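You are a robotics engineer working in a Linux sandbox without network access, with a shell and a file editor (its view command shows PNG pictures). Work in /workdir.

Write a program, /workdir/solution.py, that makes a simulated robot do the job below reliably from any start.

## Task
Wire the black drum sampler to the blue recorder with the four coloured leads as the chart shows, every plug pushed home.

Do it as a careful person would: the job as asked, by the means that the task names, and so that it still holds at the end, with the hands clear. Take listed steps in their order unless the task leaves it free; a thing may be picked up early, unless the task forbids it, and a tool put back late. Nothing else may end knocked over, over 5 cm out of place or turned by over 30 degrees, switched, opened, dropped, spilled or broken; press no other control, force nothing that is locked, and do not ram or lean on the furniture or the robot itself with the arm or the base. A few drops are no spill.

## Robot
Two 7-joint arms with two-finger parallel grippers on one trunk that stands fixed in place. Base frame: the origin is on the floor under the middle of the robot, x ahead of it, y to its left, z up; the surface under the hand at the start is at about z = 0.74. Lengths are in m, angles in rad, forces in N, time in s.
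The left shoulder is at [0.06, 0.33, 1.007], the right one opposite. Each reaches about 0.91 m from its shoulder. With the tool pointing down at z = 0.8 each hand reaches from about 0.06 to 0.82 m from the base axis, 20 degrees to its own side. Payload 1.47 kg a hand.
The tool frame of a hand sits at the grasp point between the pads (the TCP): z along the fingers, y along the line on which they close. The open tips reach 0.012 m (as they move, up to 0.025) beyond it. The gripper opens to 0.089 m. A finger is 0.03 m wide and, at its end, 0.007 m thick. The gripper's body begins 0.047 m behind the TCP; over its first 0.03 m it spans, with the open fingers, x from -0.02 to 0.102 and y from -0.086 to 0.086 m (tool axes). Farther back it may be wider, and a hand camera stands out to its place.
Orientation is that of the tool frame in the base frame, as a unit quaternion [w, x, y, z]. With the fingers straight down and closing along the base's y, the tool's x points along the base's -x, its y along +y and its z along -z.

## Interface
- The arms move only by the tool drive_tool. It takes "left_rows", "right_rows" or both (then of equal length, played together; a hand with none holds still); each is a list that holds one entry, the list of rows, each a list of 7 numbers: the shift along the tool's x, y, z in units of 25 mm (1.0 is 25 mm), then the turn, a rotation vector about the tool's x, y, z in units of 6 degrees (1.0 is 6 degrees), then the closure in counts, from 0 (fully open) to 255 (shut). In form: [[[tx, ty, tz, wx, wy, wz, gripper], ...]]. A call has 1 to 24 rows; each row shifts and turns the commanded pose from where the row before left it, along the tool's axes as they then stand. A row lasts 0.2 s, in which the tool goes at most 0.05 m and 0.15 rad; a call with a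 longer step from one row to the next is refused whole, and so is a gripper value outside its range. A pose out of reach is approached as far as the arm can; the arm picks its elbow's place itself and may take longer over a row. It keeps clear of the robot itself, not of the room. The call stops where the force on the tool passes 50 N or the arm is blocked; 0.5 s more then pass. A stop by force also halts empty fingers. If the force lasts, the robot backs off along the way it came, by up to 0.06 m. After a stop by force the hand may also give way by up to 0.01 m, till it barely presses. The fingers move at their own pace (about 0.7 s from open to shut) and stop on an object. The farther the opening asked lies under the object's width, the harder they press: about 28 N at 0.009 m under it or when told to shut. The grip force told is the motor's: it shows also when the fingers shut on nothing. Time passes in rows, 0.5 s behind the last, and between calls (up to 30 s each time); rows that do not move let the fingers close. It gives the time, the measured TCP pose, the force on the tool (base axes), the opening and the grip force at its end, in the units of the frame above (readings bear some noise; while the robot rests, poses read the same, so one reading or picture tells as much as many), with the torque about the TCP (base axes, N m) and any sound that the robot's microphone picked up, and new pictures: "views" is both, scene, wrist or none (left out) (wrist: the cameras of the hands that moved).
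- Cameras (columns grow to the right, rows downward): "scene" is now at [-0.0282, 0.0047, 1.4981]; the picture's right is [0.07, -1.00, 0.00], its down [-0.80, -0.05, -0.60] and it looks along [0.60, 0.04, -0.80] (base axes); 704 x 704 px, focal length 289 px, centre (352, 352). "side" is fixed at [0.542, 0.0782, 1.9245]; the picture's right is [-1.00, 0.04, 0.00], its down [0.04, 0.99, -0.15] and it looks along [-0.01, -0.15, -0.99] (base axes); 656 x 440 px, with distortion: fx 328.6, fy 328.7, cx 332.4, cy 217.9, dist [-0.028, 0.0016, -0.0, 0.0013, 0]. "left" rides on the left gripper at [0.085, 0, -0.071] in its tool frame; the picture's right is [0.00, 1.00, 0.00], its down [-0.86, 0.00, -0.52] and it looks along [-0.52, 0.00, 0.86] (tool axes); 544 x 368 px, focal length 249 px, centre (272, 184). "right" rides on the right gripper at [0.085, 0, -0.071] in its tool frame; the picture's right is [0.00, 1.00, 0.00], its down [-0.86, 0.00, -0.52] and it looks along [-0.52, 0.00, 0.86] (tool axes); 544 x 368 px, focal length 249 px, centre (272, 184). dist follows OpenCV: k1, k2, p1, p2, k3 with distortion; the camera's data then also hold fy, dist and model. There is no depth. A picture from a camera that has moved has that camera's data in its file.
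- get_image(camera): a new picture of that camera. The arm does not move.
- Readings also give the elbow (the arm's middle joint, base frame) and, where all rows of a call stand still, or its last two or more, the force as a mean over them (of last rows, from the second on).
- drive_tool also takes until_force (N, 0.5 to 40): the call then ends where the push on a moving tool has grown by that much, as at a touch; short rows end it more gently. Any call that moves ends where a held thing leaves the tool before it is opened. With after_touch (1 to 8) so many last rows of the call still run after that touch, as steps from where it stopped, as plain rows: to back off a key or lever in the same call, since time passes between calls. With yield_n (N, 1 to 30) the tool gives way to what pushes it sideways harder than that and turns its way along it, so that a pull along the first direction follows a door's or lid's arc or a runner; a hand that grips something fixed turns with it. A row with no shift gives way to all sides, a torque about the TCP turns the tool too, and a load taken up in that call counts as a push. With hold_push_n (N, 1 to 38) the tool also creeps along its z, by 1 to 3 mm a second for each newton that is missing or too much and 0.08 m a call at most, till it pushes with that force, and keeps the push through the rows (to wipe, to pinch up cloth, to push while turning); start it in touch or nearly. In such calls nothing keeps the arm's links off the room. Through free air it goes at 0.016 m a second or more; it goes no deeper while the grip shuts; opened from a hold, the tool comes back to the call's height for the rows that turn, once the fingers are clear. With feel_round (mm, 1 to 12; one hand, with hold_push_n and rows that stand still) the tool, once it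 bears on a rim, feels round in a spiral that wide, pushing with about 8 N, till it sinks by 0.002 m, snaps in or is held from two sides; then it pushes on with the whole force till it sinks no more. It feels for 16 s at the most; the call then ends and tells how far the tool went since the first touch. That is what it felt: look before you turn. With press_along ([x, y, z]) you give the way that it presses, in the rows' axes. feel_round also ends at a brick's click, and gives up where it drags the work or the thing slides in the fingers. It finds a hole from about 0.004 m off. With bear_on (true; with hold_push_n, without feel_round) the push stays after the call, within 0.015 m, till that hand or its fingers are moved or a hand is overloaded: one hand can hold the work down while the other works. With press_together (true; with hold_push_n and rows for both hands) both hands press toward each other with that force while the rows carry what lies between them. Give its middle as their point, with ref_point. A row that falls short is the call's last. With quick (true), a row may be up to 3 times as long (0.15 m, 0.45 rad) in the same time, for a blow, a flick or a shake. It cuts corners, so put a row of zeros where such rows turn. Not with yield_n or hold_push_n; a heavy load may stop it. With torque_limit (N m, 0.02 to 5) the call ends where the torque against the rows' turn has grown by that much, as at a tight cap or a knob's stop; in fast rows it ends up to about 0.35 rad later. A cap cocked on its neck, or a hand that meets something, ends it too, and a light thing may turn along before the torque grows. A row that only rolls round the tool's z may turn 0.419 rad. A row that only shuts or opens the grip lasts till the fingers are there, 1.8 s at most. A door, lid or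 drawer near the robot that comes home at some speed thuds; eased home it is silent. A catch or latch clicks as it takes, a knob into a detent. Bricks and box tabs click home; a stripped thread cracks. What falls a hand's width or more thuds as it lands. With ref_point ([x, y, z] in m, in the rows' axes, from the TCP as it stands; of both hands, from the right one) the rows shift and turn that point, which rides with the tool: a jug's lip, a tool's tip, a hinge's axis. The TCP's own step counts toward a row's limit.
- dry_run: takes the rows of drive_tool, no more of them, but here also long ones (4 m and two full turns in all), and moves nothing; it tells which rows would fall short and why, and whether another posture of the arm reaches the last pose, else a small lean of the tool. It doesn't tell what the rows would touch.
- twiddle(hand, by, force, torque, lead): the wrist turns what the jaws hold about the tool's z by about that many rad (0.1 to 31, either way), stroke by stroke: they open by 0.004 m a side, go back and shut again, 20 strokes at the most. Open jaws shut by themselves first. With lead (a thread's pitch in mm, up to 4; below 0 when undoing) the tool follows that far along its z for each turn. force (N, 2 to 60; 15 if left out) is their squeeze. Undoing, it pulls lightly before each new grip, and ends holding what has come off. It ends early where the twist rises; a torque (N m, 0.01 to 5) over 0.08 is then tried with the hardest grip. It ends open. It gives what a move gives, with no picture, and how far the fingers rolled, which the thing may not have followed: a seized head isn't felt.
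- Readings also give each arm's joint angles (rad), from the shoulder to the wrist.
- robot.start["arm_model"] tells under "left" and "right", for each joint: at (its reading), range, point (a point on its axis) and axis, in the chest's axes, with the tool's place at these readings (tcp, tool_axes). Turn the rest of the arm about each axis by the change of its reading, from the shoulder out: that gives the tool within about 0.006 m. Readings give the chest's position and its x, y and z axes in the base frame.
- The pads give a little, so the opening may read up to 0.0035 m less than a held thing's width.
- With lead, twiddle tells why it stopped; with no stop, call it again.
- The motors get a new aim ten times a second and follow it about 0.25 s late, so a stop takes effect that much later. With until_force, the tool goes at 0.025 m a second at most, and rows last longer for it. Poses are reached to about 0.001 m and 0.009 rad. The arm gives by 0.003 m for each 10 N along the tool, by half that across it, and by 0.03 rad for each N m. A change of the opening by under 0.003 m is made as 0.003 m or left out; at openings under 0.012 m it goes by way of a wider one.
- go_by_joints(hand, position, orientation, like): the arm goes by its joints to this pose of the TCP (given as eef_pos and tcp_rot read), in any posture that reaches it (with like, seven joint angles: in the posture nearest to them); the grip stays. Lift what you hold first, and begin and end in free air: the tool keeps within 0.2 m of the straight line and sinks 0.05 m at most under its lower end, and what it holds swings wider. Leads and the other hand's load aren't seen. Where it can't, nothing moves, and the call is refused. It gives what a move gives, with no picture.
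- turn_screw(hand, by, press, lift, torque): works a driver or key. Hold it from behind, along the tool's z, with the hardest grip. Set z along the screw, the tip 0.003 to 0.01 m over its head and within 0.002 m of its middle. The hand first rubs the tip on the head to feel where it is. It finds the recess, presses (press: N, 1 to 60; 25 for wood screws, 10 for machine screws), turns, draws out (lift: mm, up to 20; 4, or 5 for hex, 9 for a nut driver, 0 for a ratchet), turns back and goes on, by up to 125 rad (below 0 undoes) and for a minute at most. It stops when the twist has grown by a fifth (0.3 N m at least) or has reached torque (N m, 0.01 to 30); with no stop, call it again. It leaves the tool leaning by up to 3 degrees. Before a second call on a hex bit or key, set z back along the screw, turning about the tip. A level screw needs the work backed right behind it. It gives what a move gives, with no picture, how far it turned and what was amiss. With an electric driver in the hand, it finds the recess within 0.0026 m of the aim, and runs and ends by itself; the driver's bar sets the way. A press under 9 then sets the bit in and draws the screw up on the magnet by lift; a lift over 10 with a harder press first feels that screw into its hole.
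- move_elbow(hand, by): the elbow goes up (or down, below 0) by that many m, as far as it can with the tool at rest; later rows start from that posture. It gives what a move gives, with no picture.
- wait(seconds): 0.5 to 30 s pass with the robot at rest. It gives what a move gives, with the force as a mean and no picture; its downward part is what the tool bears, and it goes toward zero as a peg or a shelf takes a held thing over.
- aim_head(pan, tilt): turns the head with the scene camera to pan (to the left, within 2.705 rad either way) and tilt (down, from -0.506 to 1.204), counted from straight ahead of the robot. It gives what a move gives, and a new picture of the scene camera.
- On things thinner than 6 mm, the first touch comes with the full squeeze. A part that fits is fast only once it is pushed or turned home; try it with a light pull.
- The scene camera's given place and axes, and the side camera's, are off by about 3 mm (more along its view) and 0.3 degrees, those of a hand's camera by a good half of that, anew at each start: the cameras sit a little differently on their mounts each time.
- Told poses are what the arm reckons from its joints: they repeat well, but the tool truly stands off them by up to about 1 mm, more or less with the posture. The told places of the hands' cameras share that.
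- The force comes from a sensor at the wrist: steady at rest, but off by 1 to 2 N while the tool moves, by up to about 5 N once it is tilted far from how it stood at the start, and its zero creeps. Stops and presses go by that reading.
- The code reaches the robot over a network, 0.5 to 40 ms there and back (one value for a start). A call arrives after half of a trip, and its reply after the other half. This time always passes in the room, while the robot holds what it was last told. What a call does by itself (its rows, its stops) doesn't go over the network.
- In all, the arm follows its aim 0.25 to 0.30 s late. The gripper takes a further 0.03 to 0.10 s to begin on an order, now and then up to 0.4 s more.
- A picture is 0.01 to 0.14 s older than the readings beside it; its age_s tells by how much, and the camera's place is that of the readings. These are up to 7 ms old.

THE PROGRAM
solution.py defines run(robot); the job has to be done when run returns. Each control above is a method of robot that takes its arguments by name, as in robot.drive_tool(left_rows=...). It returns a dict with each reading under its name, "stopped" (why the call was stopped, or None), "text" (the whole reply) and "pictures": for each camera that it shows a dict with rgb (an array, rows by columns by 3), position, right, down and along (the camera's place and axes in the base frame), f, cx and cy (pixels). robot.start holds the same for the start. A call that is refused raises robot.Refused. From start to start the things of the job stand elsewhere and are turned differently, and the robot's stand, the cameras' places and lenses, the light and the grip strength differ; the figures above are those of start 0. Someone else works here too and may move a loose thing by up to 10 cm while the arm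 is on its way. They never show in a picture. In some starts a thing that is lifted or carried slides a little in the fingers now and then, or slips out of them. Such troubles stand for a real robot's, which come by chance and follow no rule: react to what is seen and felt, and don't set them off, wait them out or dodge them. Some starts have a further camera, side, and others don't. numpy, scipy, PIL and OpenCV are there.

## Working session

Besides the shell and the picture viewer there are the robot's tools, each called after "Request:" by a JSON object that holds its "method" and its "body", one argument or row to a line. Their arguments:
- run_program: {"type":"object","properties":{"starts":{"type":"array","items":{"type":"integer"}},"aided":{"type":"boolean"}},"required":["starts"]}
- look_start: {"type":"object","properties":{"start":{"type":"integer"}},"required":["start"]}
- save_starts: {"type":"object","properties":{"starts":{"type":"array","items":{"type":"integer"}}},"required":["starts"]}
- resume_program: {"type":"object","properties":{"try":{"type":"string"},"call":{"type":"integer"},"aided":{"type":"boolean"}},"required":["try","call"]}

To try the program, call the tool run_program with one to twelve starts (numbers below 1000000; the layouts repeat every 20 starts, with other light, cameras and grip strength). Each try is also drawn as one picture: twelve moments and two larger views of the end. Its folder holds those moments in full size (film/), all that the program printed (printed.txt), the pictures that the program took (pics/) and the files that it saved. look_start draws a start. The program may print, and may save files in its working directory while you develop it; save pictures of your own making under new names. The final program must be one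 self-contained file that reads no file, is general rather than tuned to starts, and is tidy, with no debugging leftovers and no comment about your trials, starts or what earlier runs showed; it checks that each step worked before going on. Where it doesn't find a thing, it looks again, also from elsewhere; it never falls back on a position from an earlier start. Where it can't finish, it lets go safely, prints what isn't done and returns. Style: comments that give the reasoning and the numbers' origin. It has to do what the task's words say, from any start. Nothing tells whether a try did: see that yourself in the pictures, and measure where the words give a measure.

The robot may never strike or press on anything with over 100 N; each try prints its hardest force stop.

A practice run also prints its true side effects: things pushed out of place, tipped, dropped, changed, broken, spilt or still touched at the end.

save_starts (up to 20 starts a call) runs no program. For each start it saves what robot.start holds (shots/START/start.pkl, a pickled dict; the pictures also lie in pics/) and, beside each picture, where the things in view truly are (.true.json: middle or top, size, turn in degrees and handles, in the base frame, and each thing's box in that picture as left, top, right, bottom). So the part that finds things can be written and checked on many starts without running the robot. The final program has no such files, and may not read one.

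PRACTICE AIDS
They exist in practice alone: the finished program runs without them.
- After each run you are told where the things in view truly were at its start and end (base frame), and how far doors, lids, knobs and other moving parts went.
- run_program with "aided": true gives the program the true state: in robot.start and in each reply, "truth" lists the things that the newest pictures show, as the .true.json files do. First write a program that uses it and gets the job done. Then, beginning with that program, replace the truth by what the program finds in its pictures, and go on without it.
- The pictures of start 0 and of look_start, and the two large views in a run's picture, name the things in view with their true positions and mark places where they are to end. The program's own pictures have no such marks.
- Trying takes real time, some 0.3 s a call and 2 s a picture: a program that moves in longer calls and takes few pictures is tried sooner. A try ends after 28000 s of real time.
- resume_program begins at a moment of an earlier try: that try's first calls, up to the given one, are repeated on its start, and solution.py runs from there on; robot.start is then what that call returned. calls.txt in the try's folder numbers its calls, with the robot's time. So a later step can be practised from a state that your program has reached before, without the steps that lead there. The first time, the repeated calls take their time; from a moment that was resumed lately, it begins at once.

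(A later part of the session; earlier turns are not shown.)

```bash
cd /workdir && mkdir -p tmp && python3 -c "
import pickle, numpy as np, cv2, json
ims=[]
for s in range(20):
    d=pickle.load(open(f'shots/{s}/start.pkl','rb'))
    p=d['pictures']['scene']
    print(s, list(d['pictures']), d['left_eef_pos'], d['right_eef_pos'], p['position'], p['f'], p['rgb'].shape, d['head pan, tilt'], d['pictures']['left']['f'], d['pictures']['left']['rgb'].shape, d['chest position'], [k for k in d['pictures']['left'] if k not in ('rgb','position','right','down','along','f','cx','cy','age_s')])
    im=p['rgb']; h,w=im.shape[:2]
    c=im[int(h*.2):int(h*.65),int(w*.2):int(w*.85)]
    c=cv2.resize(c,(640,443),interpolation=cv2.INTER_CUBIC)
    cv2.putText(c,str(s),(5,25),0,1,(255,255,0),2)
    ims.append(c)
for k in range(0,20,6):
    g=ims[k:k+6]
    while len(g)<6: g.append(g[0]*0)
    cv2.imwrite(f'tmp/scenes{k}.png',np.vstack([np.hstack(g[i:i+2]) for i in (0,2,4)])[...,::-1])
for s in range(20):
    t=json.load(open(f'shots/{s}/pics/000_scene.true.json'))['things']
    print(s)
    for x in t:
        if 'lead' not in x['name']: print('   ',x['name'],x['centre'],x.get('size'),x.get('yaw'),x.get('foot_top_z'))
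"
```

```text
0 ['scene', 'right', 'left', 'side'] [0.4378, 0.1503, 1.0322] [0.4359, -0.1546, 1.0306] [-0.0282  0.0047  1.4981] 288.6 (704, 704, 3) [0.065, 0.927] 249.4 (368, 544, 3) [-0.0001, 0.0002, 1.007] []
1 ['scene', 'right', 'left', 'side'] [0.4439, 0.1303, 1.0508] [0.441, -0.2119, 1.0489] [-0.0257  0.0031  1.5012] 330.3 (704, 704, 3) [0.04, 0.885] 249.4 (368, 544, 3) [0.0002, -0.0, 1.0071] []
2 ['scene', 'right', 'left', 'side'] [0.4396, 0.1443, 1.0521] [0.55, -0.3146, 1.0203] [-0.0311 -0.0016  1.4942] 280.6 (704, 704, 3) [-0.023, 0.981] 249.4 (368, 544, 3) [-0.0002, -0.0002, 1.0068] []
3 ['scene', 'right', 'left', 'side'] [0.4354, 0.1575, 1.0314] [0.4232, -0.1876, 1.0757] [-0.028   0.0077  1.4986] 312.3 (704, 704, 3) [0.105, 0.92] 249.4 (368, 544, 3) [-0.0001, 0.0, 1.007] []
4 ['scene', 'right', 'left', 'side'] [0.3524, 0.1708, 1.0976] [0.3412, -0.6153, 1.0996] [-0.0298  0.005   1.496 ] 275.4 (704, 704, 3) [0.068, 0.955] 249.4 (368, 544, 3) [0.0, 0.0, 1.007] []
5 ['scene', 'right', 'left', 'side'] [0.3677, 0.1353, 1.0771] [0.4315, -0.1666, 1.0361] [-0.0294 -0.0079  1.4966] 291.3 (704, 704, 3) [-0.108, 0.946] 249.4 (368, 544, 3) [0.0001, 0.0001, 1.007] []
6 ['scene', 'right', 'left', 'side'] [0.3856, 0.0696, 1.0922] [0.4029, -0.3369, 1.0693] [-0.0353 -0.0193  1.4925] 353.6 (704, 704, 3) [-0.281, 1.004] 249.4 (368, 544, 3) [0.0001, 0.0, 1.0072] []
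7 ['scene', 'right', 'left', 'side'] [0.3843, 0.0743, 1.1094] [0.3635, -0.2855, 1.1126] [-0.0268 -0.009   1.5003] 282.7 (704, 704, 3) [-0.119, 0.895] 249.4 (368, 544, 3) [-0.0001, 0.0002, 1.007] []
8 ['scene', 'right', 'left', 'side'] [0.4314, 0.2468, 1.0248] [0.4441, -0.1296, 1.0609] [-0.0394 -0.0017  1.4857] 360.5 (704, 704, 3) [-0.026, 1.108] 249.4 (368, 544, 3) [-0.0001, 0.0, 1.007] []
9 ['scene', 'right', 'left', 'side'] [0.4568, 0.2559, 1.0437] [0.3681, -0.1323, 1.1093] [-2.9800e-02 -1.3000e-03  1.4957e+00] 277.5 (704, 704, 3) [-0.019, 0.958] 249.4 (368, 544, 3) [0.0002, 0.0001, 1.0071] []
10 ['scene', 'right', 'left', 'side'] [0.4201, 0.1939, 1.0533] [0.4399, -0.1437, 1.0484] [-0.0302  0.0158  1.4974] 306.2 (704, 704, 3) [0.216, 0.935] 249.4 (368, 544, 3) [-0.0, 0.0, 1.0069] []
11 ['scene', 'right', 'left', 'side'] [0.4618, 0.2849, 1.0164] [0.4444, -0.1293, 1.0352] [-0.0289  0.0022  1.4969] 341.0 (704, 704, 3) [0.031, 0.942] 249.4 (368, 544, 3) [-0.0001, -0.0001, 1.0069] []
12 ['scene', 'right', 'left', 'side'] [0.3401, 0.6165, 1.1032] [0.4541, -0.6642, 1.0601] [-0.0184  0.0175  1.5172] 290.5 (704, 704, 3) [0.206, 0.688] 249.4 (368, 544, 3) [-0.0002, 0.0001, 1.0069] []
13 ['scene', 'right', 'left', 'side'] [0.4284, 0.175, 1.0708] [0.3424, -0.6141, 1.086] [-0.0283  0.0103  1.4985] 280.1 (704, 704, 3) [0.138, 0.92] 249.4 (368, 544, 3) [-0.0001, 0.0001, 1.007] []
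14 ['scene', 'right', 'left', 'side'] [0.3936, 0.2426, 1.0691] [0.3807, -0.091, 1.1167] [-0.0324  0.012   1.4938] 305.0 (704, 704, 3) [0.173, 0.984] 249.4 (368, 544, 3) [-0.0002, 0.0, 1.0071] []
15 ['scene', 'right', 'left', 'side'] [0.4274, 0.1771, 1.0506] [0.4301, -0.1713, 1.0773] [-0.0363  0.0074  1.4891] 273.5 (704, 704, 3) [0.112, 1.054] 249.4 (368, 544, 3) [-0.0001, 0.0, 1.0071] []
16 ['scene', 'right', 'left', 'side'] [0.446, 0.1231, 1.0585] [0.4304, -0.1696, 1.0398] [-0.028   0.0035  1.498 ] 275.1 (704, 704, 3) [0.047, 0.927] 249.4 (368, 544, 3) [-0.0, -0.0001, 1.007] []
17 ['scene', 'right', 'left', 'side'] [0.4588, 0.0605, 1.0117] [0.4151, -0.2801, 1.0377] [-0.0323 -0.0059  1.4931] 325.9 (704, 704, 3) [-0.086, 0.997] 249.4 (368, 544, 3) [0.0001, 0.0, 1.007] []
18 ['scene', 'right', 'left', 'side'] [0.3511, 0.1736, 1.1075] [0.3437, -0.6129, 1.0978] [-3.0600e-02  2.0000e-04  1.4948e+00] 327.1 (704, 704, 3) [0.003, 0.972] 249.4 (368, 544, 3) [-0.0001, 0.0, 1.0071] []
19 ['scene', 'right', 'left', 'side'] [0.4434, 0.1328, 1.0126] [0.3416, -0.6152, 1.116] [-0.0293  0.0026  1.4963] 266.9 (704, 704, 3) [0.037, 0.949] 249.4 (368, 544, 3) [0.0, 0.0001, 1.0071] []
0
    red plug [0.52, 0.443, 0.747] [0.014, 0.014, 0.076] -61.0 [0.74, 0.754]
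    red plug [0.547, 0.395, 0.747] [0.014, 0.014, 0.076] -61.0 [0.74, 0.754]
    yellow plug [0.767, -0.251, 0.747] [0.014, 0.014, 0.076] -125.0 [0.74, 0.754]
    yellow plug [0.735, -0.296, 0.747] [0.014, 0.014, 0.076] -125.0 [0.74, 0.754]
    green plug [0.604, 0.289, 0.747] [0.014, 0.014, 0.076] -70.0 [0.74, 0.754]
    green plug [0.624, 0.237, 0.747] [0.014, 0.014, 0.076] -70.0 [0.74, 0.754]
    white plug [0.72, -0.386, 0.747] [0.014, 0.014, 0.076] -106.0 [0.74, 0.754]
    white plug [0.705, -0.44, 0.747] [0.014, 0.014, 0.076] -106.0 [0.74, 0.754]
    wiring chart [0.822, 0.107, 0.873] [0.42, 0.193, 0.265] -92.0 [0.74, 1.005]
1
    red plug [0.709, 0.438, 0.747] [0.014, 0.014, 0.076] -104.0 [0.74, 0.754]
    red plug [0.696, 0.384, 0.747] [0.014, 0.014, 0.076] -104.0 [0.74, 0.754]
    yellow plug [0.732, -0.234, 0.747] [0.014, 0.014, 0.076] -107.0 [0.74, 0.754]
    yellow plug [0.716, -0.287, 0.747] [0.014, 0.014, 0.076] -107.0 [0.74, 0.754]
    green plug [0.645, 0.277, 0.747] [0.014, 0.014, 0.076] -73.0 [0.74, 0.754]
    green plug [0.662, 0.223, 0.747] [0.014, 0.014, 0.076] -73.0 [0.74, 0.754]
    white plug [0.812, -0.376, 0.747] [0.014, 0.014, 0.076] -116.0 [0.74, 0.754]
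    white plug [0.787, -0.426, 0.747] [0.014, 0.014, 0.076] -116.0 [0.74, 0.754]
2
    red plug [0.589, 0.369, 0.747] [0.014, 0.014, 0.076] -94.0 [0.74, 0.754]
    red plug [0.585, 0.313, 0.747] [0.014, 0.014, 0.076] -94.0 [0.74, 0.754]
    yellow plug [0.55, -0.269, 0.747] [0.014, 0.014, 0.076] -112.0 [0.74, 0.754]
    yellow plug [0.529, -0.321, 0.747] [0.014, 0.014, 0.076] -112.0 [0.74, 0.755]
    green plug [0.558, 0.226, 0.747] [0.014, 0.014, 0.076] -85.0 [0.74, 0.754]
    green plug [0.563, 0.171, 0.747] [0.014, 0.014, 0.076] -85.0 [0.74, 0.754]
    white plug [0.672, -0.29, 0.747] [0.014, 0.014, 0.076] -103.0 [0.74, 0.754]
    white plug [0.659, -0.344, 0.747] [0.014, 0.014, 0.076] -103.0 [0.74, 0.754]
    wiring chart [0.778, 0.075, 0.873] [0.42, 0.193, 0.265] -90.0 [0.74, 1.005]
3
    red plug [0.59, 0.421, 0.747] [0.014, 0.014, 0.076] -122.0 [0.739, 0.755]
    red plug [0.56, 0.374, 0.747] [0.014, 0.014, 0.076] -122.0 [0.739, 0.755]
    yellow plug [0.597, -0.225, 0.747] [0.014, 0.014, 0.076] -111.0 [0.74, 0.754]
    yellow plug [0.576, -0.277, 0.747] [0.014, 0.014, 0.076] -111.0 [0.74, 0.754]
    green plug [0.666, 0.315, 0.747] [0.014, 0.014, 0.076] -109.0 [0.74, 0.754]
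    green plug [0.648, 0.262, 0.747] [0.014, 0.014, 0.076] -109.0 [0.74, 0.754]
    white plug [0.617, -0.346, 0.747] [0.014, 0.014, 0.076] -84.0 [0.74, 0.754]
    white plug [0.622, -0.402, 0.747] [0.014, 0.014, 0.076] -84.0 [0.74, 0.754]
    wiring chart [0.827, 0.096, 0.873] [0.42, 0.193, 0.265] -91.0 [0.74, 1.005]
4
    red plug [0.564, 0.396, 0.747] [0.014, 0.014, 0.076] -94.0 [0.74, 0.754]
    red plug [0.56, 0.341, 0.747] [0.014, 0.014, 0.076] -94.0 [0.74, 0.754]
    yellow plug [0.711, -0.209, 0.747] [0.014, 0.014, 0.076] -87.0 [0.74, 0.754]
    yellow plug [0.715, -0.265, 0.747] [0.014, 0.014, 0.076] -87.0 [0.74, 0.754]
    green plug [0.535, 0.291, 0.747] [0.014, 0.014, 0.076] -95.0 [0.74, 0.754]
    green plug [0.531, 0.235, 0.747] [0.014, 0.014, 0.076] -95.0 [0.74, 0.754]
    white plug [0.598, -0.396, 0.747] [0.014, 0.014, 0.076] -114.0 [0.74, 0.754]
    white plug [0.575, -0.447, 0.747] [0.014, 0.014, 0.076] -114.0 [0.74, 0.754]
    black pickup [0.416, -0.66, 0.755] [0.038, 0.07, 0.03] -90.0 [0.74, 0.77]
    gold pickup [0.416, -0.75, 0.755] [0.038, 0.07, 0.03] -90.0 [0.74, 0.77]
    pickup ring [0.526, -0.66, 0.744] [0.05, 0.09, 0.008] -90.0 [0.74, 0.748]
    pickup ring [0.526, -0.75, 0.744] [0.05, 0.09, 0.008] -90.0 [0.74, 0.748]
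5
    red plug [0.666, 0.422, 0.747] [0.014, 0.014, 0.076] -74.0 [0.74, 0.754]
    red plug [0.682, 0.368, 0.747] [0.014, 0.014, 0.076] -74.0 [0.74, 0.754]
    yellow plug [0.604, -0.242, 0.747] [0.014, 0.014, 0.076] -76.0 [0.739, 0.755]
    yellow plug [0.607, -0.299, 0.747] [0.014, 0.014, 0.076] -75.0 [0.739, 0.754]
    green plug [0.502, 0.319, 0.747] [0.014, 0.014, 0.076] -81.0 [0.739, 0.755]
    green plug [0.508, 0.261, 0.747] [0.014, 0.014, 0.076] -86.0 [0.74, 0.754]
    white plug [0.534, -0.36, 0.747] [0.014, 0.014, 0.076] -97.0 [0.739, 0.756]
    white plug [0.546, -0.412, 0.747] [0.014, 0.014, 0.076] -95.0 [0.74, 0.754]
6
    red plug [0.534, 0.296, 0.747] [0.014, 0.014, 0.076] -71.0 [0.74, 0.754]
    red plug [0.552, 0.244, 0.747] [0.014, 0.014, 0.076] -71.0 [0.74, 0.754]
    yellow plug [0.616, -0.356, 0.747] [0.014, 0.014, 0.076] -98.0 [0.74, 0.754]
    yellow plug [0.608, -0.411, 0.747] [0.014, 0.014, 0.076] -98.0 [0.74, 0.754]
    green plug [0.513, 0.192, 0.747] [0.014, 0.014, 0.076] -74.0 [0.74, 0.754]
    green plug [0.528, 0.139, 0.747] [0.014, 0.014, 0.076] -75.0 [0.74, 0.754]
    white plug [0.506, -0.491, 0.747] [0.014, 0.014, 0.076] -65.0 [0.74, 0.754]
    white plug [0.53, -0.542, 0.747] [0.014, 0.014, 0.076] -65.0 [0.74, 0.754]
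    wiring chart [0.728, 0.025, 0.873] [0.42, 0.193, 0.265] -90.0 [0.74, 1.005]
7
    red plug [0.703, 0.338, 0.747] [0.014, 0.014, 0.076] -64.0 [0.739, 0.755]
    red plug [0.728, 0.288, 0.747] [0.014, 0.014, 0.076] -64.0 [0.739, 0.755]
    yellow plug [0.597, -0.328, 0.747] [0.014, 0.014, 0.076] -85.0 [0.74, 0.754]
    yellow plug [0.604, -0.383, 0.747] [0.014, 0.014, 0.076] -85.0 [0.74, 0.755]
    green plug [0.604, 0.185, 0.747] [0.014, 0.014, 0.076] -111.0 [0.74, 0.754]
    green plug [0.584, 0.132, 0.747] [0.014, 0.014, 0.076] -111.0 [0.74, 0.754]
    white plug [0.738, -0.414, 0.747] [0.014, 0.014, 0.076] -105.0 [0.74, 0.754]
    white plug [0.724, -0.468, 0.747] [0.014, 0.014, 0.076] -105.0 [0.74, 0.754]
8
    red plug [0.446, 0.37, 0.747] [0.014, 0.014, 0.076] -89.0 [0.74, 0.754]
    red plug [0.447, 0.315, 0.747] [0.014, 0.014, 0.076] -89.0 [0.74, 0.754]
    yellow plug [0.643, -0.209, 0.747] [0.014, 0.014, 0.076] -52.0 [0.74, 0.754]
    yellow plug [0.678, -0.253, 0.747] [0.014, 0.014, 0.076] -52.0 [0.74, 0.754]
    green plug [0.557, 0.385, 0.747] [0.014, 0.014, 0.076] -87.0 [0.739, 0.755]
    green plug [0.56, 0.329, 0.747] [0.014, 0.014, 0.076] -87.0 [0.739, 0.755]
    white plug [0.48, -0.295, 0.747] [0.014, 0.014, 0.076] -55.0 [0.74, 0.754]
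    white plug [0.512, -0.341, 0.747] [0.014, 0.014, 0.076] -54.0 [0.739, 0.755]
    wiring chart [0.734, 0.188, 0.873] [0.42, 0.193, 0.265] -90.0 [0.74, 1.005]
9
    red plug [0.722, 0.496, 0.747] [0.014, 0.014, 0.076] -85.0 [0.74, 0.754]
    red plug [0.727, 0.44, 0.747] [0.014, 0.014, 0.076] -85.0 [0.74, 0.754]
    yellow plug [0.52, -0.081, 0.747] [0.014, 0.014, 0.076] -85.0 [0.74, 0.754]
    yellow plug [0.525, -0.136, 0.747] [0.014, 0.014, 0.076] -85.0 [0.739, 0.755]
    green plug [0.591, 0.338, 0.747] [0.014, 0.014, 0.076] -115.0 [0.74, 0.754]
    green plug [0.568, 0.288, 0.747] [0.014, 0.014, 0.076] -115.0 [0.74, 0.754]
    white plug [0.586, -0.333, 0.747] [0.014, 0.014, 0.076] -75.0 [0.74, 0.754]
    white plug [0.6, -0.387, 0.747] [0.014, 0.014, 0.076] -75.0 [0.74, 0.754]
    wiring chart [0.823, 0.193, 0.873] [0.42, 0.193, 0.265] -91.0 [0.74, 1.005]
10
    red plug [0.672, 0.543, 0.747] [0.014, 0.014, 0.076] -118.0 [0.737, 0.757]
    red plug [0.645, 0.494, 0.747] [0.014, 0.014, 0.076] -119.0 [0.737, 0.756]
    yellow plug [0.607, -0.139, 0.747] [0.014, 0.014, 0.076] -67.0 [0.74, 0.754]
    yellow plug [0.629, -0.19, 0.747] [0.014, 0.014, 0.076] -67.0 [0.739, 0.755]
    green plug [0.764, 0.423, 0.747] [0.014, 0.014, 0.076] -90.0 [0.74, 0.754]
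    green plug [0.764, 0.367, 0.747] [0.014, 0.014, 0.076] -90.0 [0.74, 0.754]
    white plug [0.853, -0.146, 0.747] [0.014, 0.014, 0.076] -50.0 [0.74, 0.754]
    white plug [0.888, -0.189, 0.747] [0.014, 0.014, 0.076] -50.0 [0.74, 0.754]
11
    red plug [0.658, 0.494, 0.747] [0.014, 0.014, 0.076] -92.0 [0.74, 0.754]
    red plug [0.656, 0.438, 0.747] [0.014, 0.014, 0.076] -92.0 [0.74, 0.754]
    yellow plug [0.625, -0.201, 0.747] [0.014, 0.014, 0.076] -73.0 [0.74, 0.754]
    yellow plug [0.641, -0.254, 0.747] [0.014, 0.014, 0.076] -73.0 [0.74, 0.754]
    green plug [0.451, 0.33, 0.747] [0.014, 0.014, 0.076] -114.0 [0.74, 0.754]
    green plug [0.428, 0.279, 0.747] [0.014, 0.014, 0.076] -114.0 [0.74, 0.754]
    white plug [0.615, -0.324, 0.747] [0.014, 0.014, 0.076] -76.0 [0.74, 0.754]
    white plug [0.629, -0.379, 0.747] [0.014, 0.014, 0.076] -76.0 [0.74, 0.754]
    wiring chart [0.722, 0.175, 0.873] [0.42, 0.193, 0.265] -90.0 [0.74, 1.005]
12
    red plug [0.767, 0.479, 0.747] [0.014, 0.014, 0.076] -114.0 [0.739, 0.755]
    red plug [0.744, 0.427, 0.747] [0.014, 0.014, 0.076] -114.0 [0.739, 0.755]
    yellow plug [0.845, -0.173, 0.747] [0.014, 0.014, 0.076] -115.0 [0.74, 0.754]
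    yellow plug [0.822, -0.223, 0.747] [0.014, 0.014, 0.076] -115.0 [0.74, 0.754]
    green plug [0.693, 0.353, 0.747] [0.014, 0.014, 0.076] -118.0 [0.74, 0.754]
    green plug [0.667, 0.303, 0.747] [0.014, 0.014, 0.076] -118.0 [0.74, 0.754]
    white plug [0.777, -0.296, 0.747] [0.014, 0.014, 0.076] -93.0 [0.74, 0.754]
    white plug [0.774, -0.352, 0.747] [0.014, 0.014, 0.076] -93.0 [0.74, 0.754]
    gold pickup [0.566, -0.7, 0.755] [0.038, 0.07, 0.03] -90.0 [0.74, 0.77]
    black pickup [0.566, -0.61, 0.755] [0.038, 0.07, 0.03] -90.0 [0.74, 0.77]
    pickup ring [0.676, -0.7, 0.744] [0.05, 0.09, 0.008] -90.0 [0.74, 0.748]
    pickup ring [0.676, -0.61, 0.744] [0.05, 0.09, 0.008] -90.0 [0.74, 0.748]
13
    red plug [0.672, 0.406, 0.747] [0.014, 0.014, 0.076] -89.0 [0.74, 0.754]
    red plug [0.673, 0.351, 0.747] [0.014, 0.014, 0.076] -89.0 [0.74, 0.754]
    yellow plug [0.589, -0.258, 0.747] [0.014, 0.014, 0.076] -93.0 [0.74, 0.754]
    yellow plug [0.586, -0.314, 0.747] [0.014, 0.014, 0.076] -93.0 [0.74, 0.755]
    green plug [0.586, 0.299, 0.747] [0.014, 0.014, 0.076] -100.0 [0.74, 0.754]
    green plug [0.572, 0.245, 0.747] [0.014, 0.014, 0.076] -103.0 [0.74, 0.754]
    white plug [0.732, -0.315, 0.747] [0.014, 0.014, 0.076] -116.0 [0.74, 0.754]
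    white plug [0.707, -0.365, 0.747] [0.014, 0.014, 0.076] -116.0 [0.74, 0.754]
    black pickup [0.466, -0.66, 0.755] [0.038, 0.07, 0.03] -90.0 [0.74, 0.77]
    gold pickup [0.466, -0.75, 0.755] [0.038, 0.07, 0.03] -90.0 [0.74, 0.77]
    pickup ring [0.576, -0.66, 0.744] [0.05, 0.09, 0.008] -90.0 [0.74, 0.748]
    pickup ring [0.576, -0.75, 0.744] [0.05, 0.09, 0.008] -90.0 [0.74, 0.748]
14
    red plug [0.665, 0.555, 0.747] [0.014, 0.014, 0.076] -97.0 [0.74, 0.754]
    red plug [0.658, 0.5, 0.747] [0.014, 0.014, 0.076] -97.0 [0.74, 0.754]
    yellow plug [0.533, -0.109, 0.747] [0.014, 0.014, 0.076] -96.0 [0.74, 0.754]
    yellow plug [0.528, -0.164, 0.747] [0.014, 0.014, 0.076] -96.0 [0.74, 0.754]
    green plug [0.482, 0.376, 0.747] [0.014, 0.014, 0.076] -63.0 [0.74, 0.754]
    green plug [0.508, 0.326, 0.747] [0.014, 0.014, 0.076] -63.0 [0.74, 0.754]
    white plug [0.6, -0.255, 0.747] [0.014, 0.014, 0.076] -89.0 [0.74, 0.754]
    white plug [0.601, -0.311, 0.747] [0.014, 0.014, 0.076] -89.0 [0.74, 0.754]
    wiring chart [0.774, 0.206, 0.873] [0.42, 0.193, 0.265] -89.0 [0.74, 1.005]
15
    red plug [0.492, 0.467, 0.747] [0.014, 0.014, 0.076] -86.0 [0.74, 0.754]
    red plug [0.496, 0.411, 0.747] [0.014, 0.014, 0.076] -86.0 [0.74, 0.754]
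    yellow plug [0.432, -0.102, 0.747] [0.014, 0.014, 0.076] -92.0 [0.74, 0.754]
    yellow plug [0.43, -0.157, 0.747] [0.014, 0.014, 0.076] -92.0 [0.74, 0.754]
    green plug [0.469, 0.325, 0.747] [0.014, 0.014, 0.076] -74.0 [0.74, 0.754]
    green plug [0.485, 0.272, 0.747] [0.014, 0.014, 0.076] -74.0 [0.74, 0.754]
    white plug [0.648, -0.264, 0.747] [0.014, 0.014, 0.076] -111.0 [0.74, 0.754]
    white plug [0.628, -0.316, 0.747] [0.014, 0.014, 0.076] -111.0 [0.74, 0.754]
    wiring chart [0.724, 0.101, 0.873] [0.42, 0.193, 0.265] -87.0 [0.74, 1.005]
16
    red plug [0.561, 0.445, 0.747] [0.014, 0.014, 0.076] -80.0 [0.74, 0.754]
    red plug [0.571, 0.39, 0.747] [0.014, 0.014, 0.076] -80.0 [0.74, 0.754]
    yellow plug [0.58, -0.241, 0.747] [0.014, 0.014, 0.076] -116.0 [0.74, 0.754]
    yellow plug [0.555, -0.291, 0.747] [0.014, 0.014, 0.076] -116.0 [0.74, 0.754]
    green plug [0.643, 0.279, 0.747] [0.014, 0.014, 0.076] -97.0 [0.74, 0.754]
    green plug [0.637, 0.223, 0.747] [0.014, 0.014, 0.076] -97.0 [0.74, 0.754]
    white plug [0.619, -0.39, 0.747] [0.014, 0.014, 0.076] -114.0 [0.74, 0.754]
    white plug [0.597, -0.441, 0.747] [0.014, 0.014, 0.076] -114.0 [0.74, 0.754]
    wiring chart [0.828, 0.125, 0.873] [0.42, 0.193, 0.265] -90.0 [0.74, 1.005]
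17
    red plug [0.585, 0.336, 0.747] [0.014, 0.014, 0.076] -93.0 [0.74, 0.754]
    red plug [0.582, 0.281, 0.747] [0.014, 0.014, 0.076] -93.0 [0.74, 0.754]
    yellow plug [0.514, -0.362, 0.747] [0.014, 0.014, 0.076] -119.0 [0.74, 0.754]
    yellow plug [0.487, -0.411, 0.747] [0.014, 0.014, 0.076] -119.0 [0.74, 0.755]
    green plug [0.482, 0.147, 0.747] [0.014, 0.014, 0.076] -117.0 [0.739, 0.755]
    green plug [0.457, 0.098, 0.747] [0.014, 0.014, 0.076] -117.0 [0.74, 0.754]
    white plug [0.651, -0.439, 0.747] [0.014, 0.014, 0.076] -117.0 [0.74, 0.754]
    white plug [0.626, -0.488, 0.747] [0.014, 0.014, 0.076] -117.0 [0.74, 0.754]
    wiring chart [0.775, 0.037, 0.873] [0.42, 0.193, 0.265] -92.0 [0.74, 1.005]
18
    red plug [0.789, 0.452, 0.747] [0.014, 0.014, 0.076] -73.0 [0.74, 0.754]
    red plug [0.806, 0.399, 0.747] [0.014, 0.014, 0.076] -73.0 [0.74, 0.754]
    yellow plug [0.724, -0.258, 0.747] [0.014, 0.014, 0.076] -76.0 [0.74, 0.754]
    yellow plug [0.738, -0.313, 0.747] [0.014, 0.014, 0.076] -76.0 [0.74, 0.754]
    green plug [0.592, 0.317, 0.747] [0.014, 0.014, 0.076] -104.0 [0.739, 0.755]
    green plug [0.583, 0.268, 0.747] [0.014, 0.014, 0.076] -101.0 [0.74, 0.754]
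    white plug [0.773, -0.399, 0.747] [0.014, 0.014, 0.076] -54.0 [0.74, 0.754]
    white plug [0.805, -0.445, 0.747] [0.014, 0.014, 0.076] -54.0 [0.74, 0.754]
    black pickup [0.516, -0.66, 0.755] [0.038, 0.07, 0.03] -90.0 [0.74, 0.77]
    gold pickup [0.516, -0.75, 0.755] [0.038, 0.07, 0.03] -90.0 [0.74, 0.77]
19
    red plug [0.655, 0.444, 0.747] [0.014, 0.014, 0.076] -113.0 [0.739, 0.755]
    red plug [0.634, 0.393, 0.747] [0.014, 0.014, 0.076] -113.0 [0.739, 0.755]
    yellow plug [0.696, -0.264, 0.747] [0.014, 0.014, 0.076] -102.0 [0.74, 0.754]
    yellow plug [0.684, -0.319, 0.747] [0.014, 0.014, 0.076] -102.0 [0.74, 0.754]
    green plug [0.559, 0.298, 0.747] [0.014, 0.014, 0.076] -125.0 [0.74, 0.754]
    green plug [0.527, 0.253, 0.747] [0.014, 0.014, 0.076] -125.0 [0.74, 0.754]
    white plug [0.619, -0.398, 0.747] [0.014, 0.014, 0.076] -96.0 [0.74, 0.754]
    white plug [0.613, -0.454, 0.747] [0.014, 0.014, 0.076] -96.0 [0.74, 0.754]
    black pickup [0.416, -0.66, 0.755] [0.038, 0.07, 0.03] -90.0 [0.74, 0.77]
    wiring chart [0.782, 0.14, 0.873] [0.42, 0.193, 0.265] -89.0 [0.74, 1.005]
    gold pickup [0.416, -0.75, 0.755] [0.038, 0.07, 0.03] -90.0 [0.74, 0.77]
    pickup ring [0.526, -0.66, 0.744] [0.05, 0.09, 0.008] -90.0 [0.74, 0.748]
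```

View /workdir/tmp/scenes0.png

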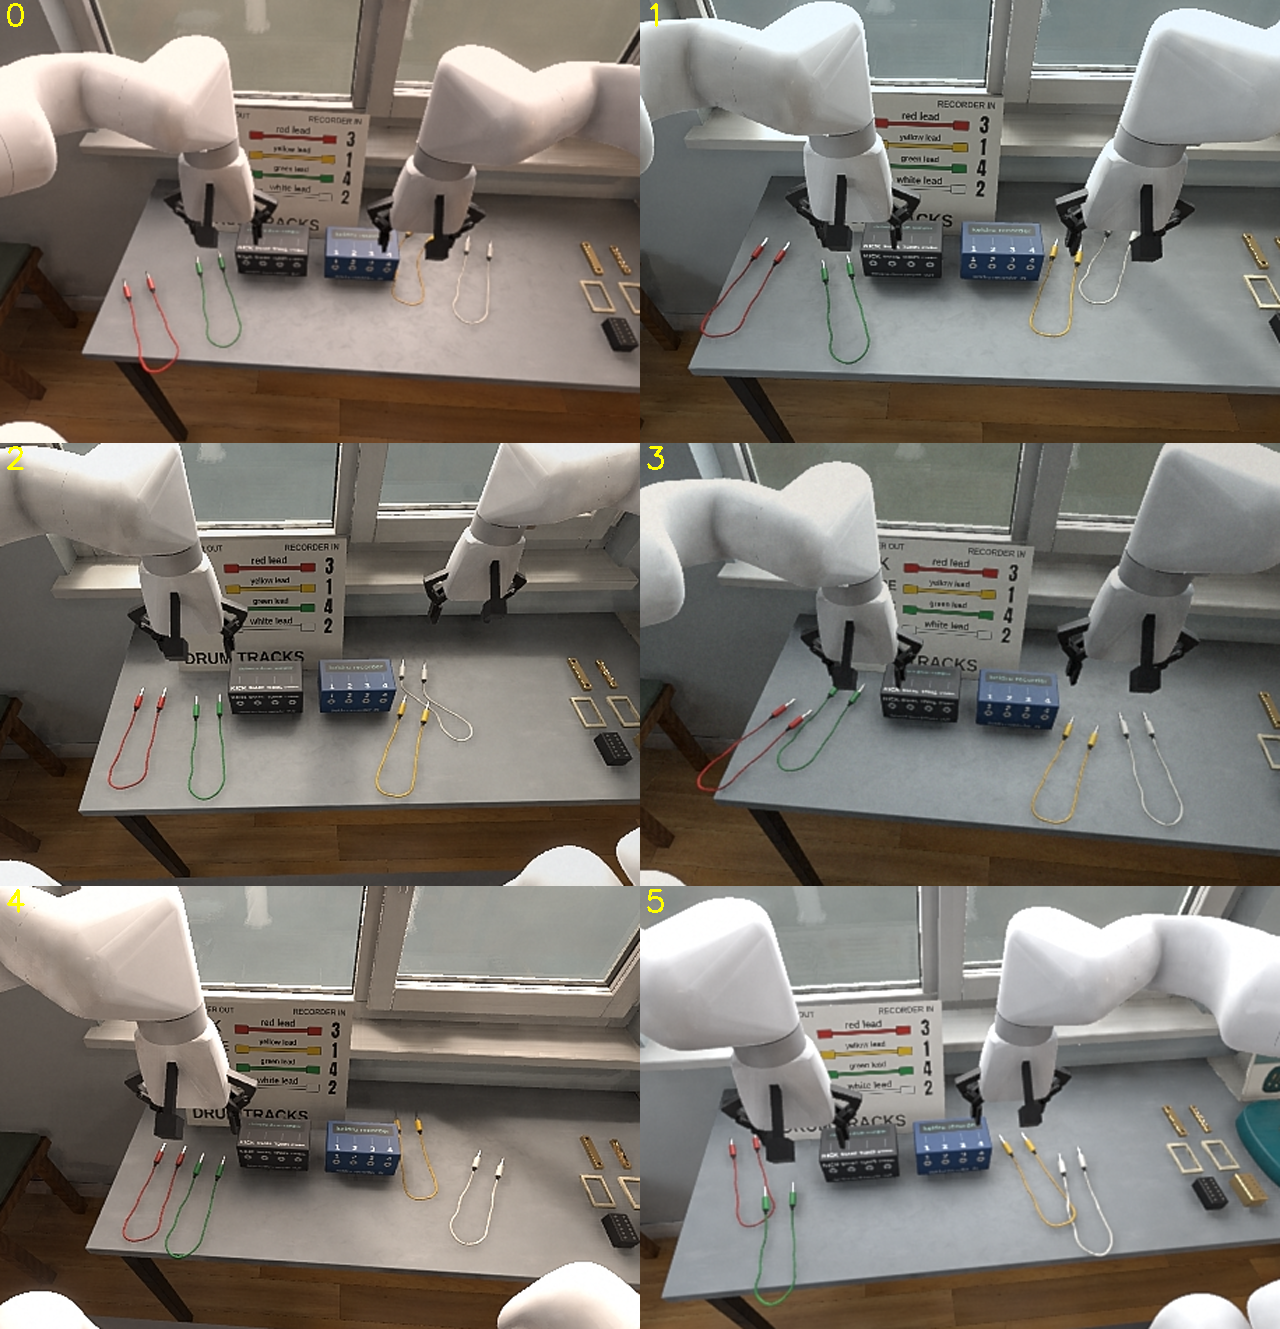

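View /workdir/tmp/scenes6.png

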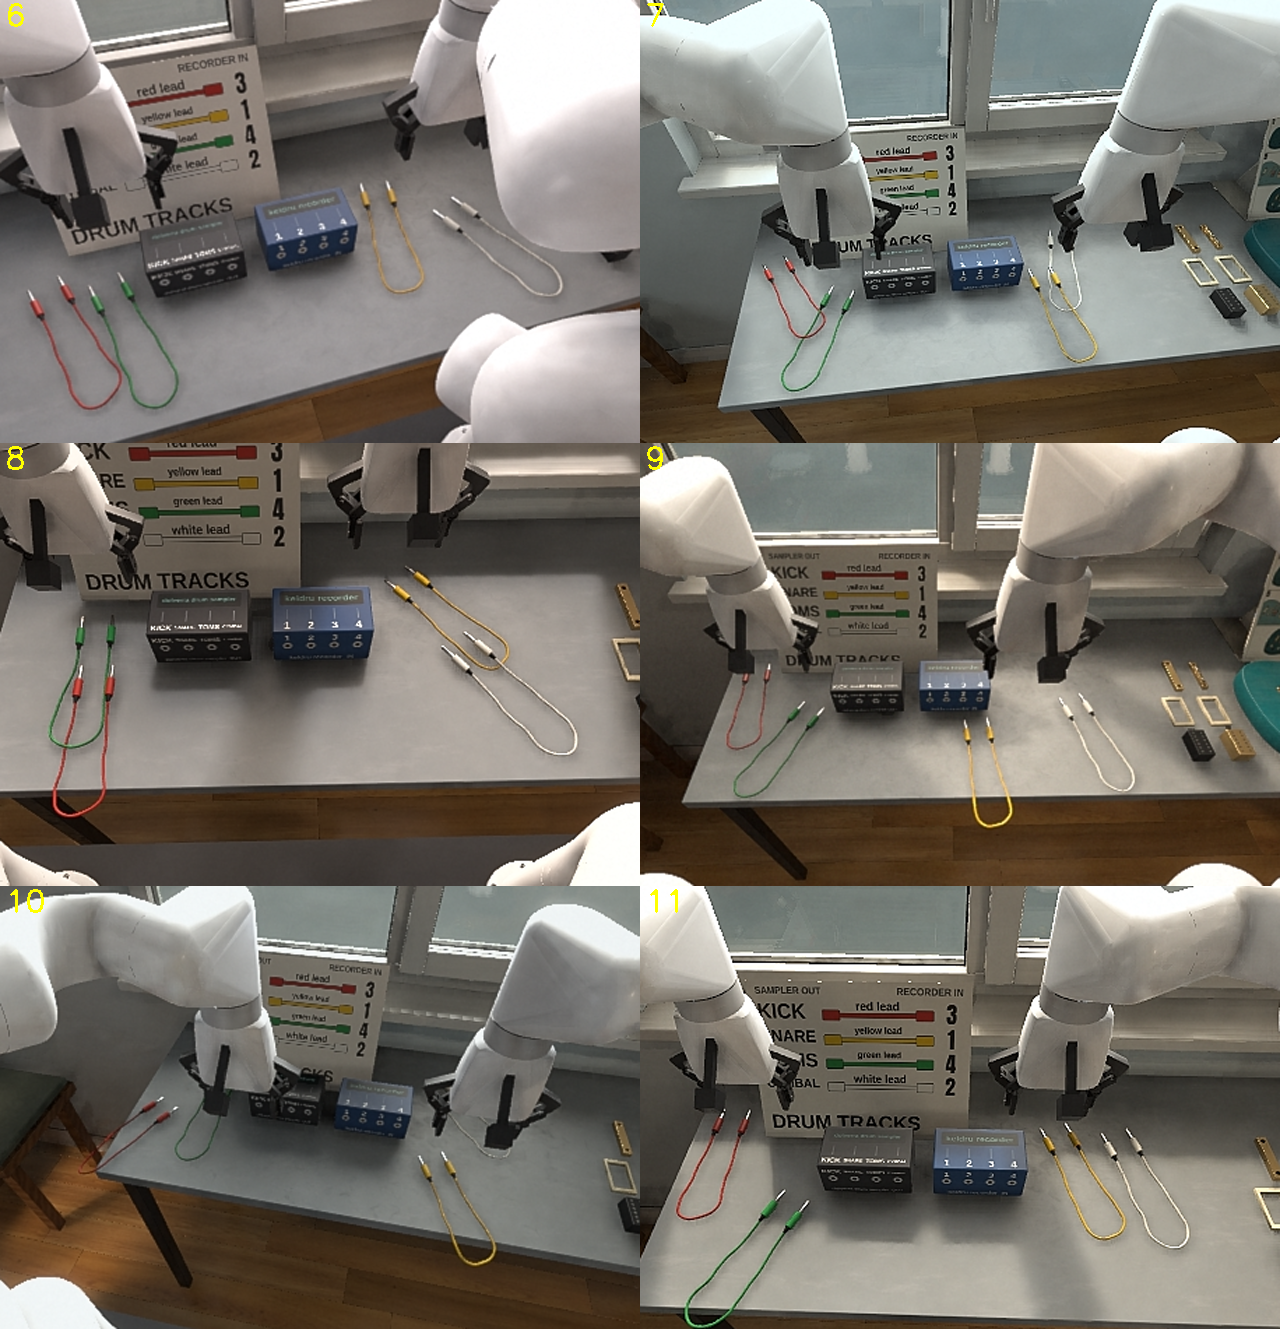

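View /workdir/tmp/scenes12.png

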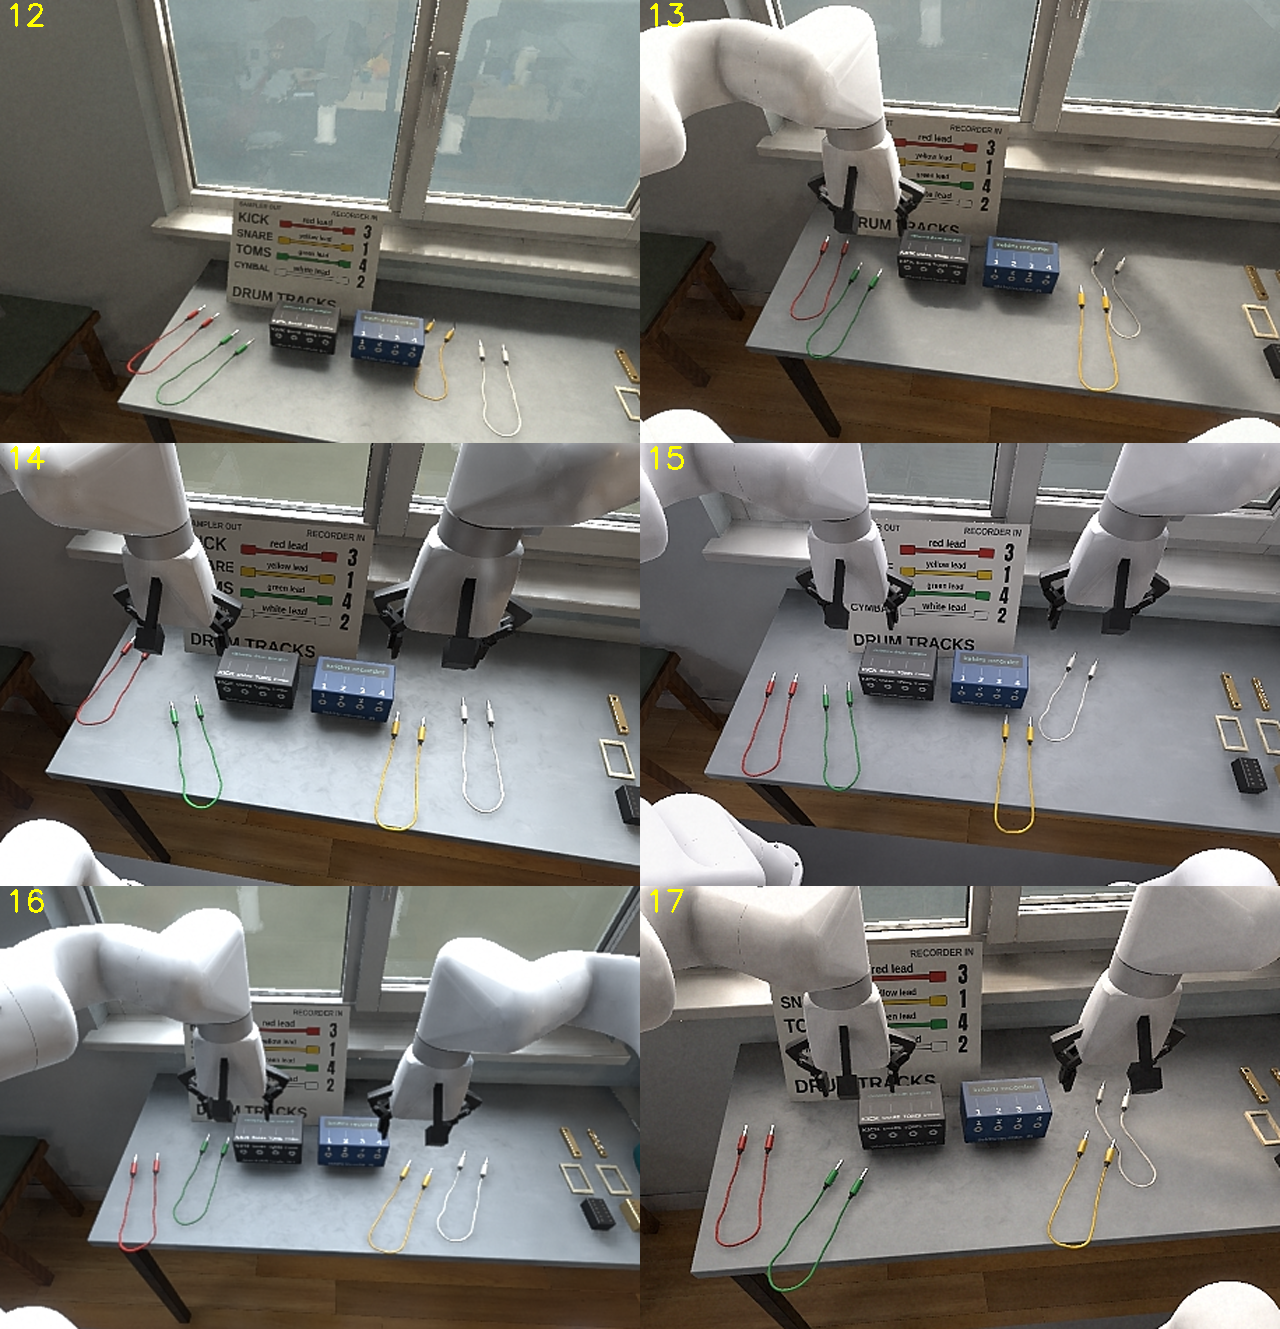

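```bash
cd /workdir && cat > base.py <<'EOF'
import numpy as np, cv2, pickle
from scipy.spatial.transform import Rotation as Rot

def quat_R(q):
    return Rot.from_quat([q[1], q[2], q[3], q[0]]).as_matrix()
DOWN = np.diag([-1.0, 1.0, -1.0])
def tool_R(yaw=0.0, pitch=0.0):
    # pitch>0: fingers lean forward
    return Rot.from_euler('z', yaw).as_matrix() @ Rot.from_euler('y', -pitch).as_matrix() @ DOWN

class Rig:
    def __init__(s, robot):
        s.r = robot; s.last = robot.start; s.grip = {'left': 0, 'right': 0}; s.n = 0
    def pose(s, h):
        return np.array(s.last[h + '_eef_pos']), quat_R(s.last[h + '_tcp_rot'])
    def rows(s, h, way, grip, step=0.04, turn=0.12):
        p, R = s.pose(h); out = []
        for q, S in way:
            q = np.array(q, float)
            rv = Rot.from_matrix(R.T @ S).as_rotvec()
            n = max(1, int(np.ceil(max(np.linalg.norm(q - p) / step, np.linalg.norm(rv) / turn))))
            d = (q - p) / n; dR = Rot.from_rotvec(rv / n).as_matrix()
            for i in range(n):
                out.append([*(R.T @ d / 0.025), *(np.degrees(rv / n) / 6), grip]); R = R @ dR
            p = q
        return [[float(v) for v in r] for r in out]
    def move(s, h, p, R=None, grip=None, step=0.04, turn=0.12, views='none', **kw):
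        if grip is not None: s.grip[h] = grip
        if R is None: R = s.pose(h)[1]
        rows = s.rows(h, [(p, R)], s.grip[h], step, turn)
        while rows:
            part, rows = rows[:24], rows[24:]
            s.last = s.r.drive_tool(**{h + '_rows': [part]}, views=views if not rows else 'none', **kw)
            if s.last['stopped']: print('stopped', s.last['stopped']); break
        return s.last
    def save(s, name, pic):
        pickle.dump((pic, {k: v for k, v in s.last.items() if k != 'pictures'}), open(name + '.pkl', 'wb'))
    def shot(s, cam, name):
        r = s.r.get_image(camera=cam)
        s.save(name, r['pictures'][cam]); return r
EOF
cat base.py > solution.py; cat >> solution.py <<'EOF'

def run(robot):
    g = Rig(robot)
    r = g.move('right', [0.40, -0.45, 1.05], tool_R()); print(r['text'])
    r = g.move('left', [0.40, 0.45, 1.05], tool_R())
    r = robot.aim_head(pan=0.0, tilt=0.8); g.last = r; print(r['text']); g.save('head', r['pictures']['scene'])
    g.move('left', [0.50, 0.06, 0.90], tool_R(0, 0.3)); r = g.shot('left', 'a'); print(r['text']); print(r.keys())
    g.move('left', [0.58, 0.06, 0.82], tool_R(0, 0.5)); g.shot('left', 'b')
    g.move('left', [0.58, -0.11, 0.82], tool_R(0, 0.5)); g.shot('left', 'c')
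    g.move('left', [0.55, -0.02, 0.85], tool_R(0, 0.8)); g.shot('left', 'd')
    g.move('left', [0.55, 0.1, 0.95], tool_R(0, 0.9)); g.shot('left', 'e')
    g.move('left', [0.58, 0.25, 0.85], tool_R(0.35, 0.0)); g.shot('left', 'f')
    g.move('left', [0.604, 0.26, 0.79], tool_R(0.35, 0.0)); g.shot('left', 'g')
    for c in [100, 150, 180, 200, 215, 230, 255]:
        r = g.move('left', [0.604, 0.26, 0.80], tool_R(0.35, 0.0), grip=c); g.last = r = robot.wait(seconds=0.7)
        print(c, r['left_finger_gap'], r['left_gripper_force'], r['time_s'])
        if c in (180, 215): g.shot('left', f'h{c}')
    g.shot('scene', 'i'); g.shot('side', 'j')
EOF
```

```text
(no output)
```

Request:
{"method": "run_program", "body": {
  "starts": [0],
  "aided": true
}}

```text
start 0: the program ran to its end; ended at 35 s after 35 calls; force stops 2, the hardest at 82 N; side effects: none; picture: runs/002_start0/film.png
truly, at the start (base frame, m): red lead middle [0.407, 0.349, 0.743]; red plug middle [0.52, 0.443, 0.747], turned -61.0 degrees; red plug middle [0.547, 0.395, 0.747], turned -61.0 degrees; yellow lead middle [0.619, -0.226, 0.743]; yellow plug middle [0.767, -0.251, 0.747], turned -125.0 degrees; yellow plug middle [0.735, -0.296, 0.747], turned -125.0 degrees; green lead middle [0.478, 0.213, 0.743]; green plug middle [0.604, 0.289, 0.747], turned -70.0 degrees; green plug middle [0.624, 0.237, 0.747], turned -70.0 degrees; white lead middle [0.573, -0.373, 0.743]; white plug middle [0.72, -0.386, 0.747], turned -106.0 degrees; white plug middle [0.705, -0.44, 0.747], turned -106.0 degrees; wiring chart middle [0.822, 0.107, 0.873], turned -92.0 degrees
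truly, at the end (base frame, m): red lead middle [0.407, 0.349, 0.743]; red plug middle [0.52, 0.443, 0.747], turned -61.0 degrees; red plug middle [0.547, 0.395, 0.747], turned -61.0 degrees; yellow lead middle [0.619, -0.226, 0.743]; yellow plug middle [0.767, -0.251, 0.747], turned -125.0 degrees; yellow plug middle [0.735, -0.296, 0.747], turned -125.0 degrees; green lead middle [0.478, 0.213, 0.743]; green plug middle [0.604, 0.289, 0.747], turned -70.0 degrees; green plug middle [0.624, 0.237, 0.747], turned -70.0 degrees; white lead middle [0.573, -0.373, 0.743]; white plug middle [0.72, -0.386, 0.747], turned -106.0 degrees; white plug middle [0.705, -0.44, 0.747], turned -106.0 degrees; wiring chart middle [0.822, 0.107, 0.873], turned -92.0 degrees; black pickup middle [0.466, -0.66, 0.755], turned -90.0 degrees; pickup ring middle [0.576, -0.66, 0.744], turned -90.0 degrees; gold pickup middle [0.466, -0.75, 0.755], turned -90.0 degrees
time_s: 3.0
left_eef_pos: [0.4378, 0.1504, 1.0321]
left_tcp_rot: [0.0, -0.001, 1.0, 0.0]
left_ft_force: [-0.3, 0.0, -0.3]
left_wrist_torque: [0.0, -0.04, -0.01]
left_finger_gap: 0.0889
left_gripper_force: 0.0
left_joint angles: [0.698, -0.211, -0.232, 2.07, -0.049, 1.276, -2.655]
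left_elbow: [0.059, 0.3459, 1.304]
right_eef_pos: [0.4001, -0.4492, 1.0502]
right_tcp_rot: [-0.001, -0.002, 1.0, 0.0]
right_ft_force: [0.1, 0.2, -0.1]
right_wrist_torque: [-0.03, 0.02, -0.01]
right_finger_gap: 0.0889
right_gripper_force: 0.1
right_joint angles: [1.028, -0.876, -0.913, 2.143, -0.654, 1.62, -2.847]
right_elbow: [-0.0101, -0.5261, 1.2191]
right joints allow a turn about the tool's z of: [6.283, -0.873]
chest position: [-0.0001, 0.0002, 1.007]
chest axes: [[1.0, 0.0, 0.0], [0.0, 1.0, 0.0], [0.0, 0.0, 1.0]]
head pan, tilt: [0.065, 0.927]
time_s: 6.3
left_eef_pos: [0.3999, 0.4502, 1.049]
left_tcp_rot: [0.0, -0.001, 1.0, 0.0]
left_ft_force: [-0.3, -0.1, -0.4]
left_wrist_torque: [0.01, -0.05, 0.0]
left_finger_gap: 0.0889
left_gripper_force: 0.1
left_joint angles: [0.71, -0.637, -0.789, 2.176, -0.438, 1.459, -3.058]
left_elbow: [-0.0248, 0.453, 1.264]
right_eef_pos: [0.4001, -0.449, 1.0502]
right_tcp_rot: [-0.001, -0.002, 1.0, 0.0]
right_ft_force: [0.1, 0.2, 0.0]
right_wrist_torque: [-0.03, 0.0, -0.01]
right_finger_gap: 0.0889
right_gripper_force: 0.0
right_joint angles: [1.028, -0.876, -0.913, 2.143, -0.654, 1.62, -2.845]
right_elbow: [-0.0101, -0.5261, 1.2189]
chest position: [-0.0001, 0.0002, 1.007]
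chest axes: [[1.0, 0.0, 0.0], [0.0, 1.0, 0.0], [0.0, 0.0, 1.0]]
head pan, tilt: [0.0, 0.799]
taken
dict_keys(['stopped', 'text', 'taken', 'truth', 'pictures'])
stopped stopped in row 3 (left hand): the force on the tool passed its limit at 50 N (the readings are from after the stop); the commanded pose is now the measured one
stopped stopped in row 5 (left hand): the force on the tool passed its limit at 82 N (the readings are from after the stop); the commanded pose is now the measured one
100 0.054 0.0 21.1
150 0.0369 0.1 23.6
180 0.0258 0.1 26.1
200 0.0186 0.1 28.6
215 0.0141 0.1 30.6
230 0.008 0.0 33.1
255 0.0 22.5 35.1
```

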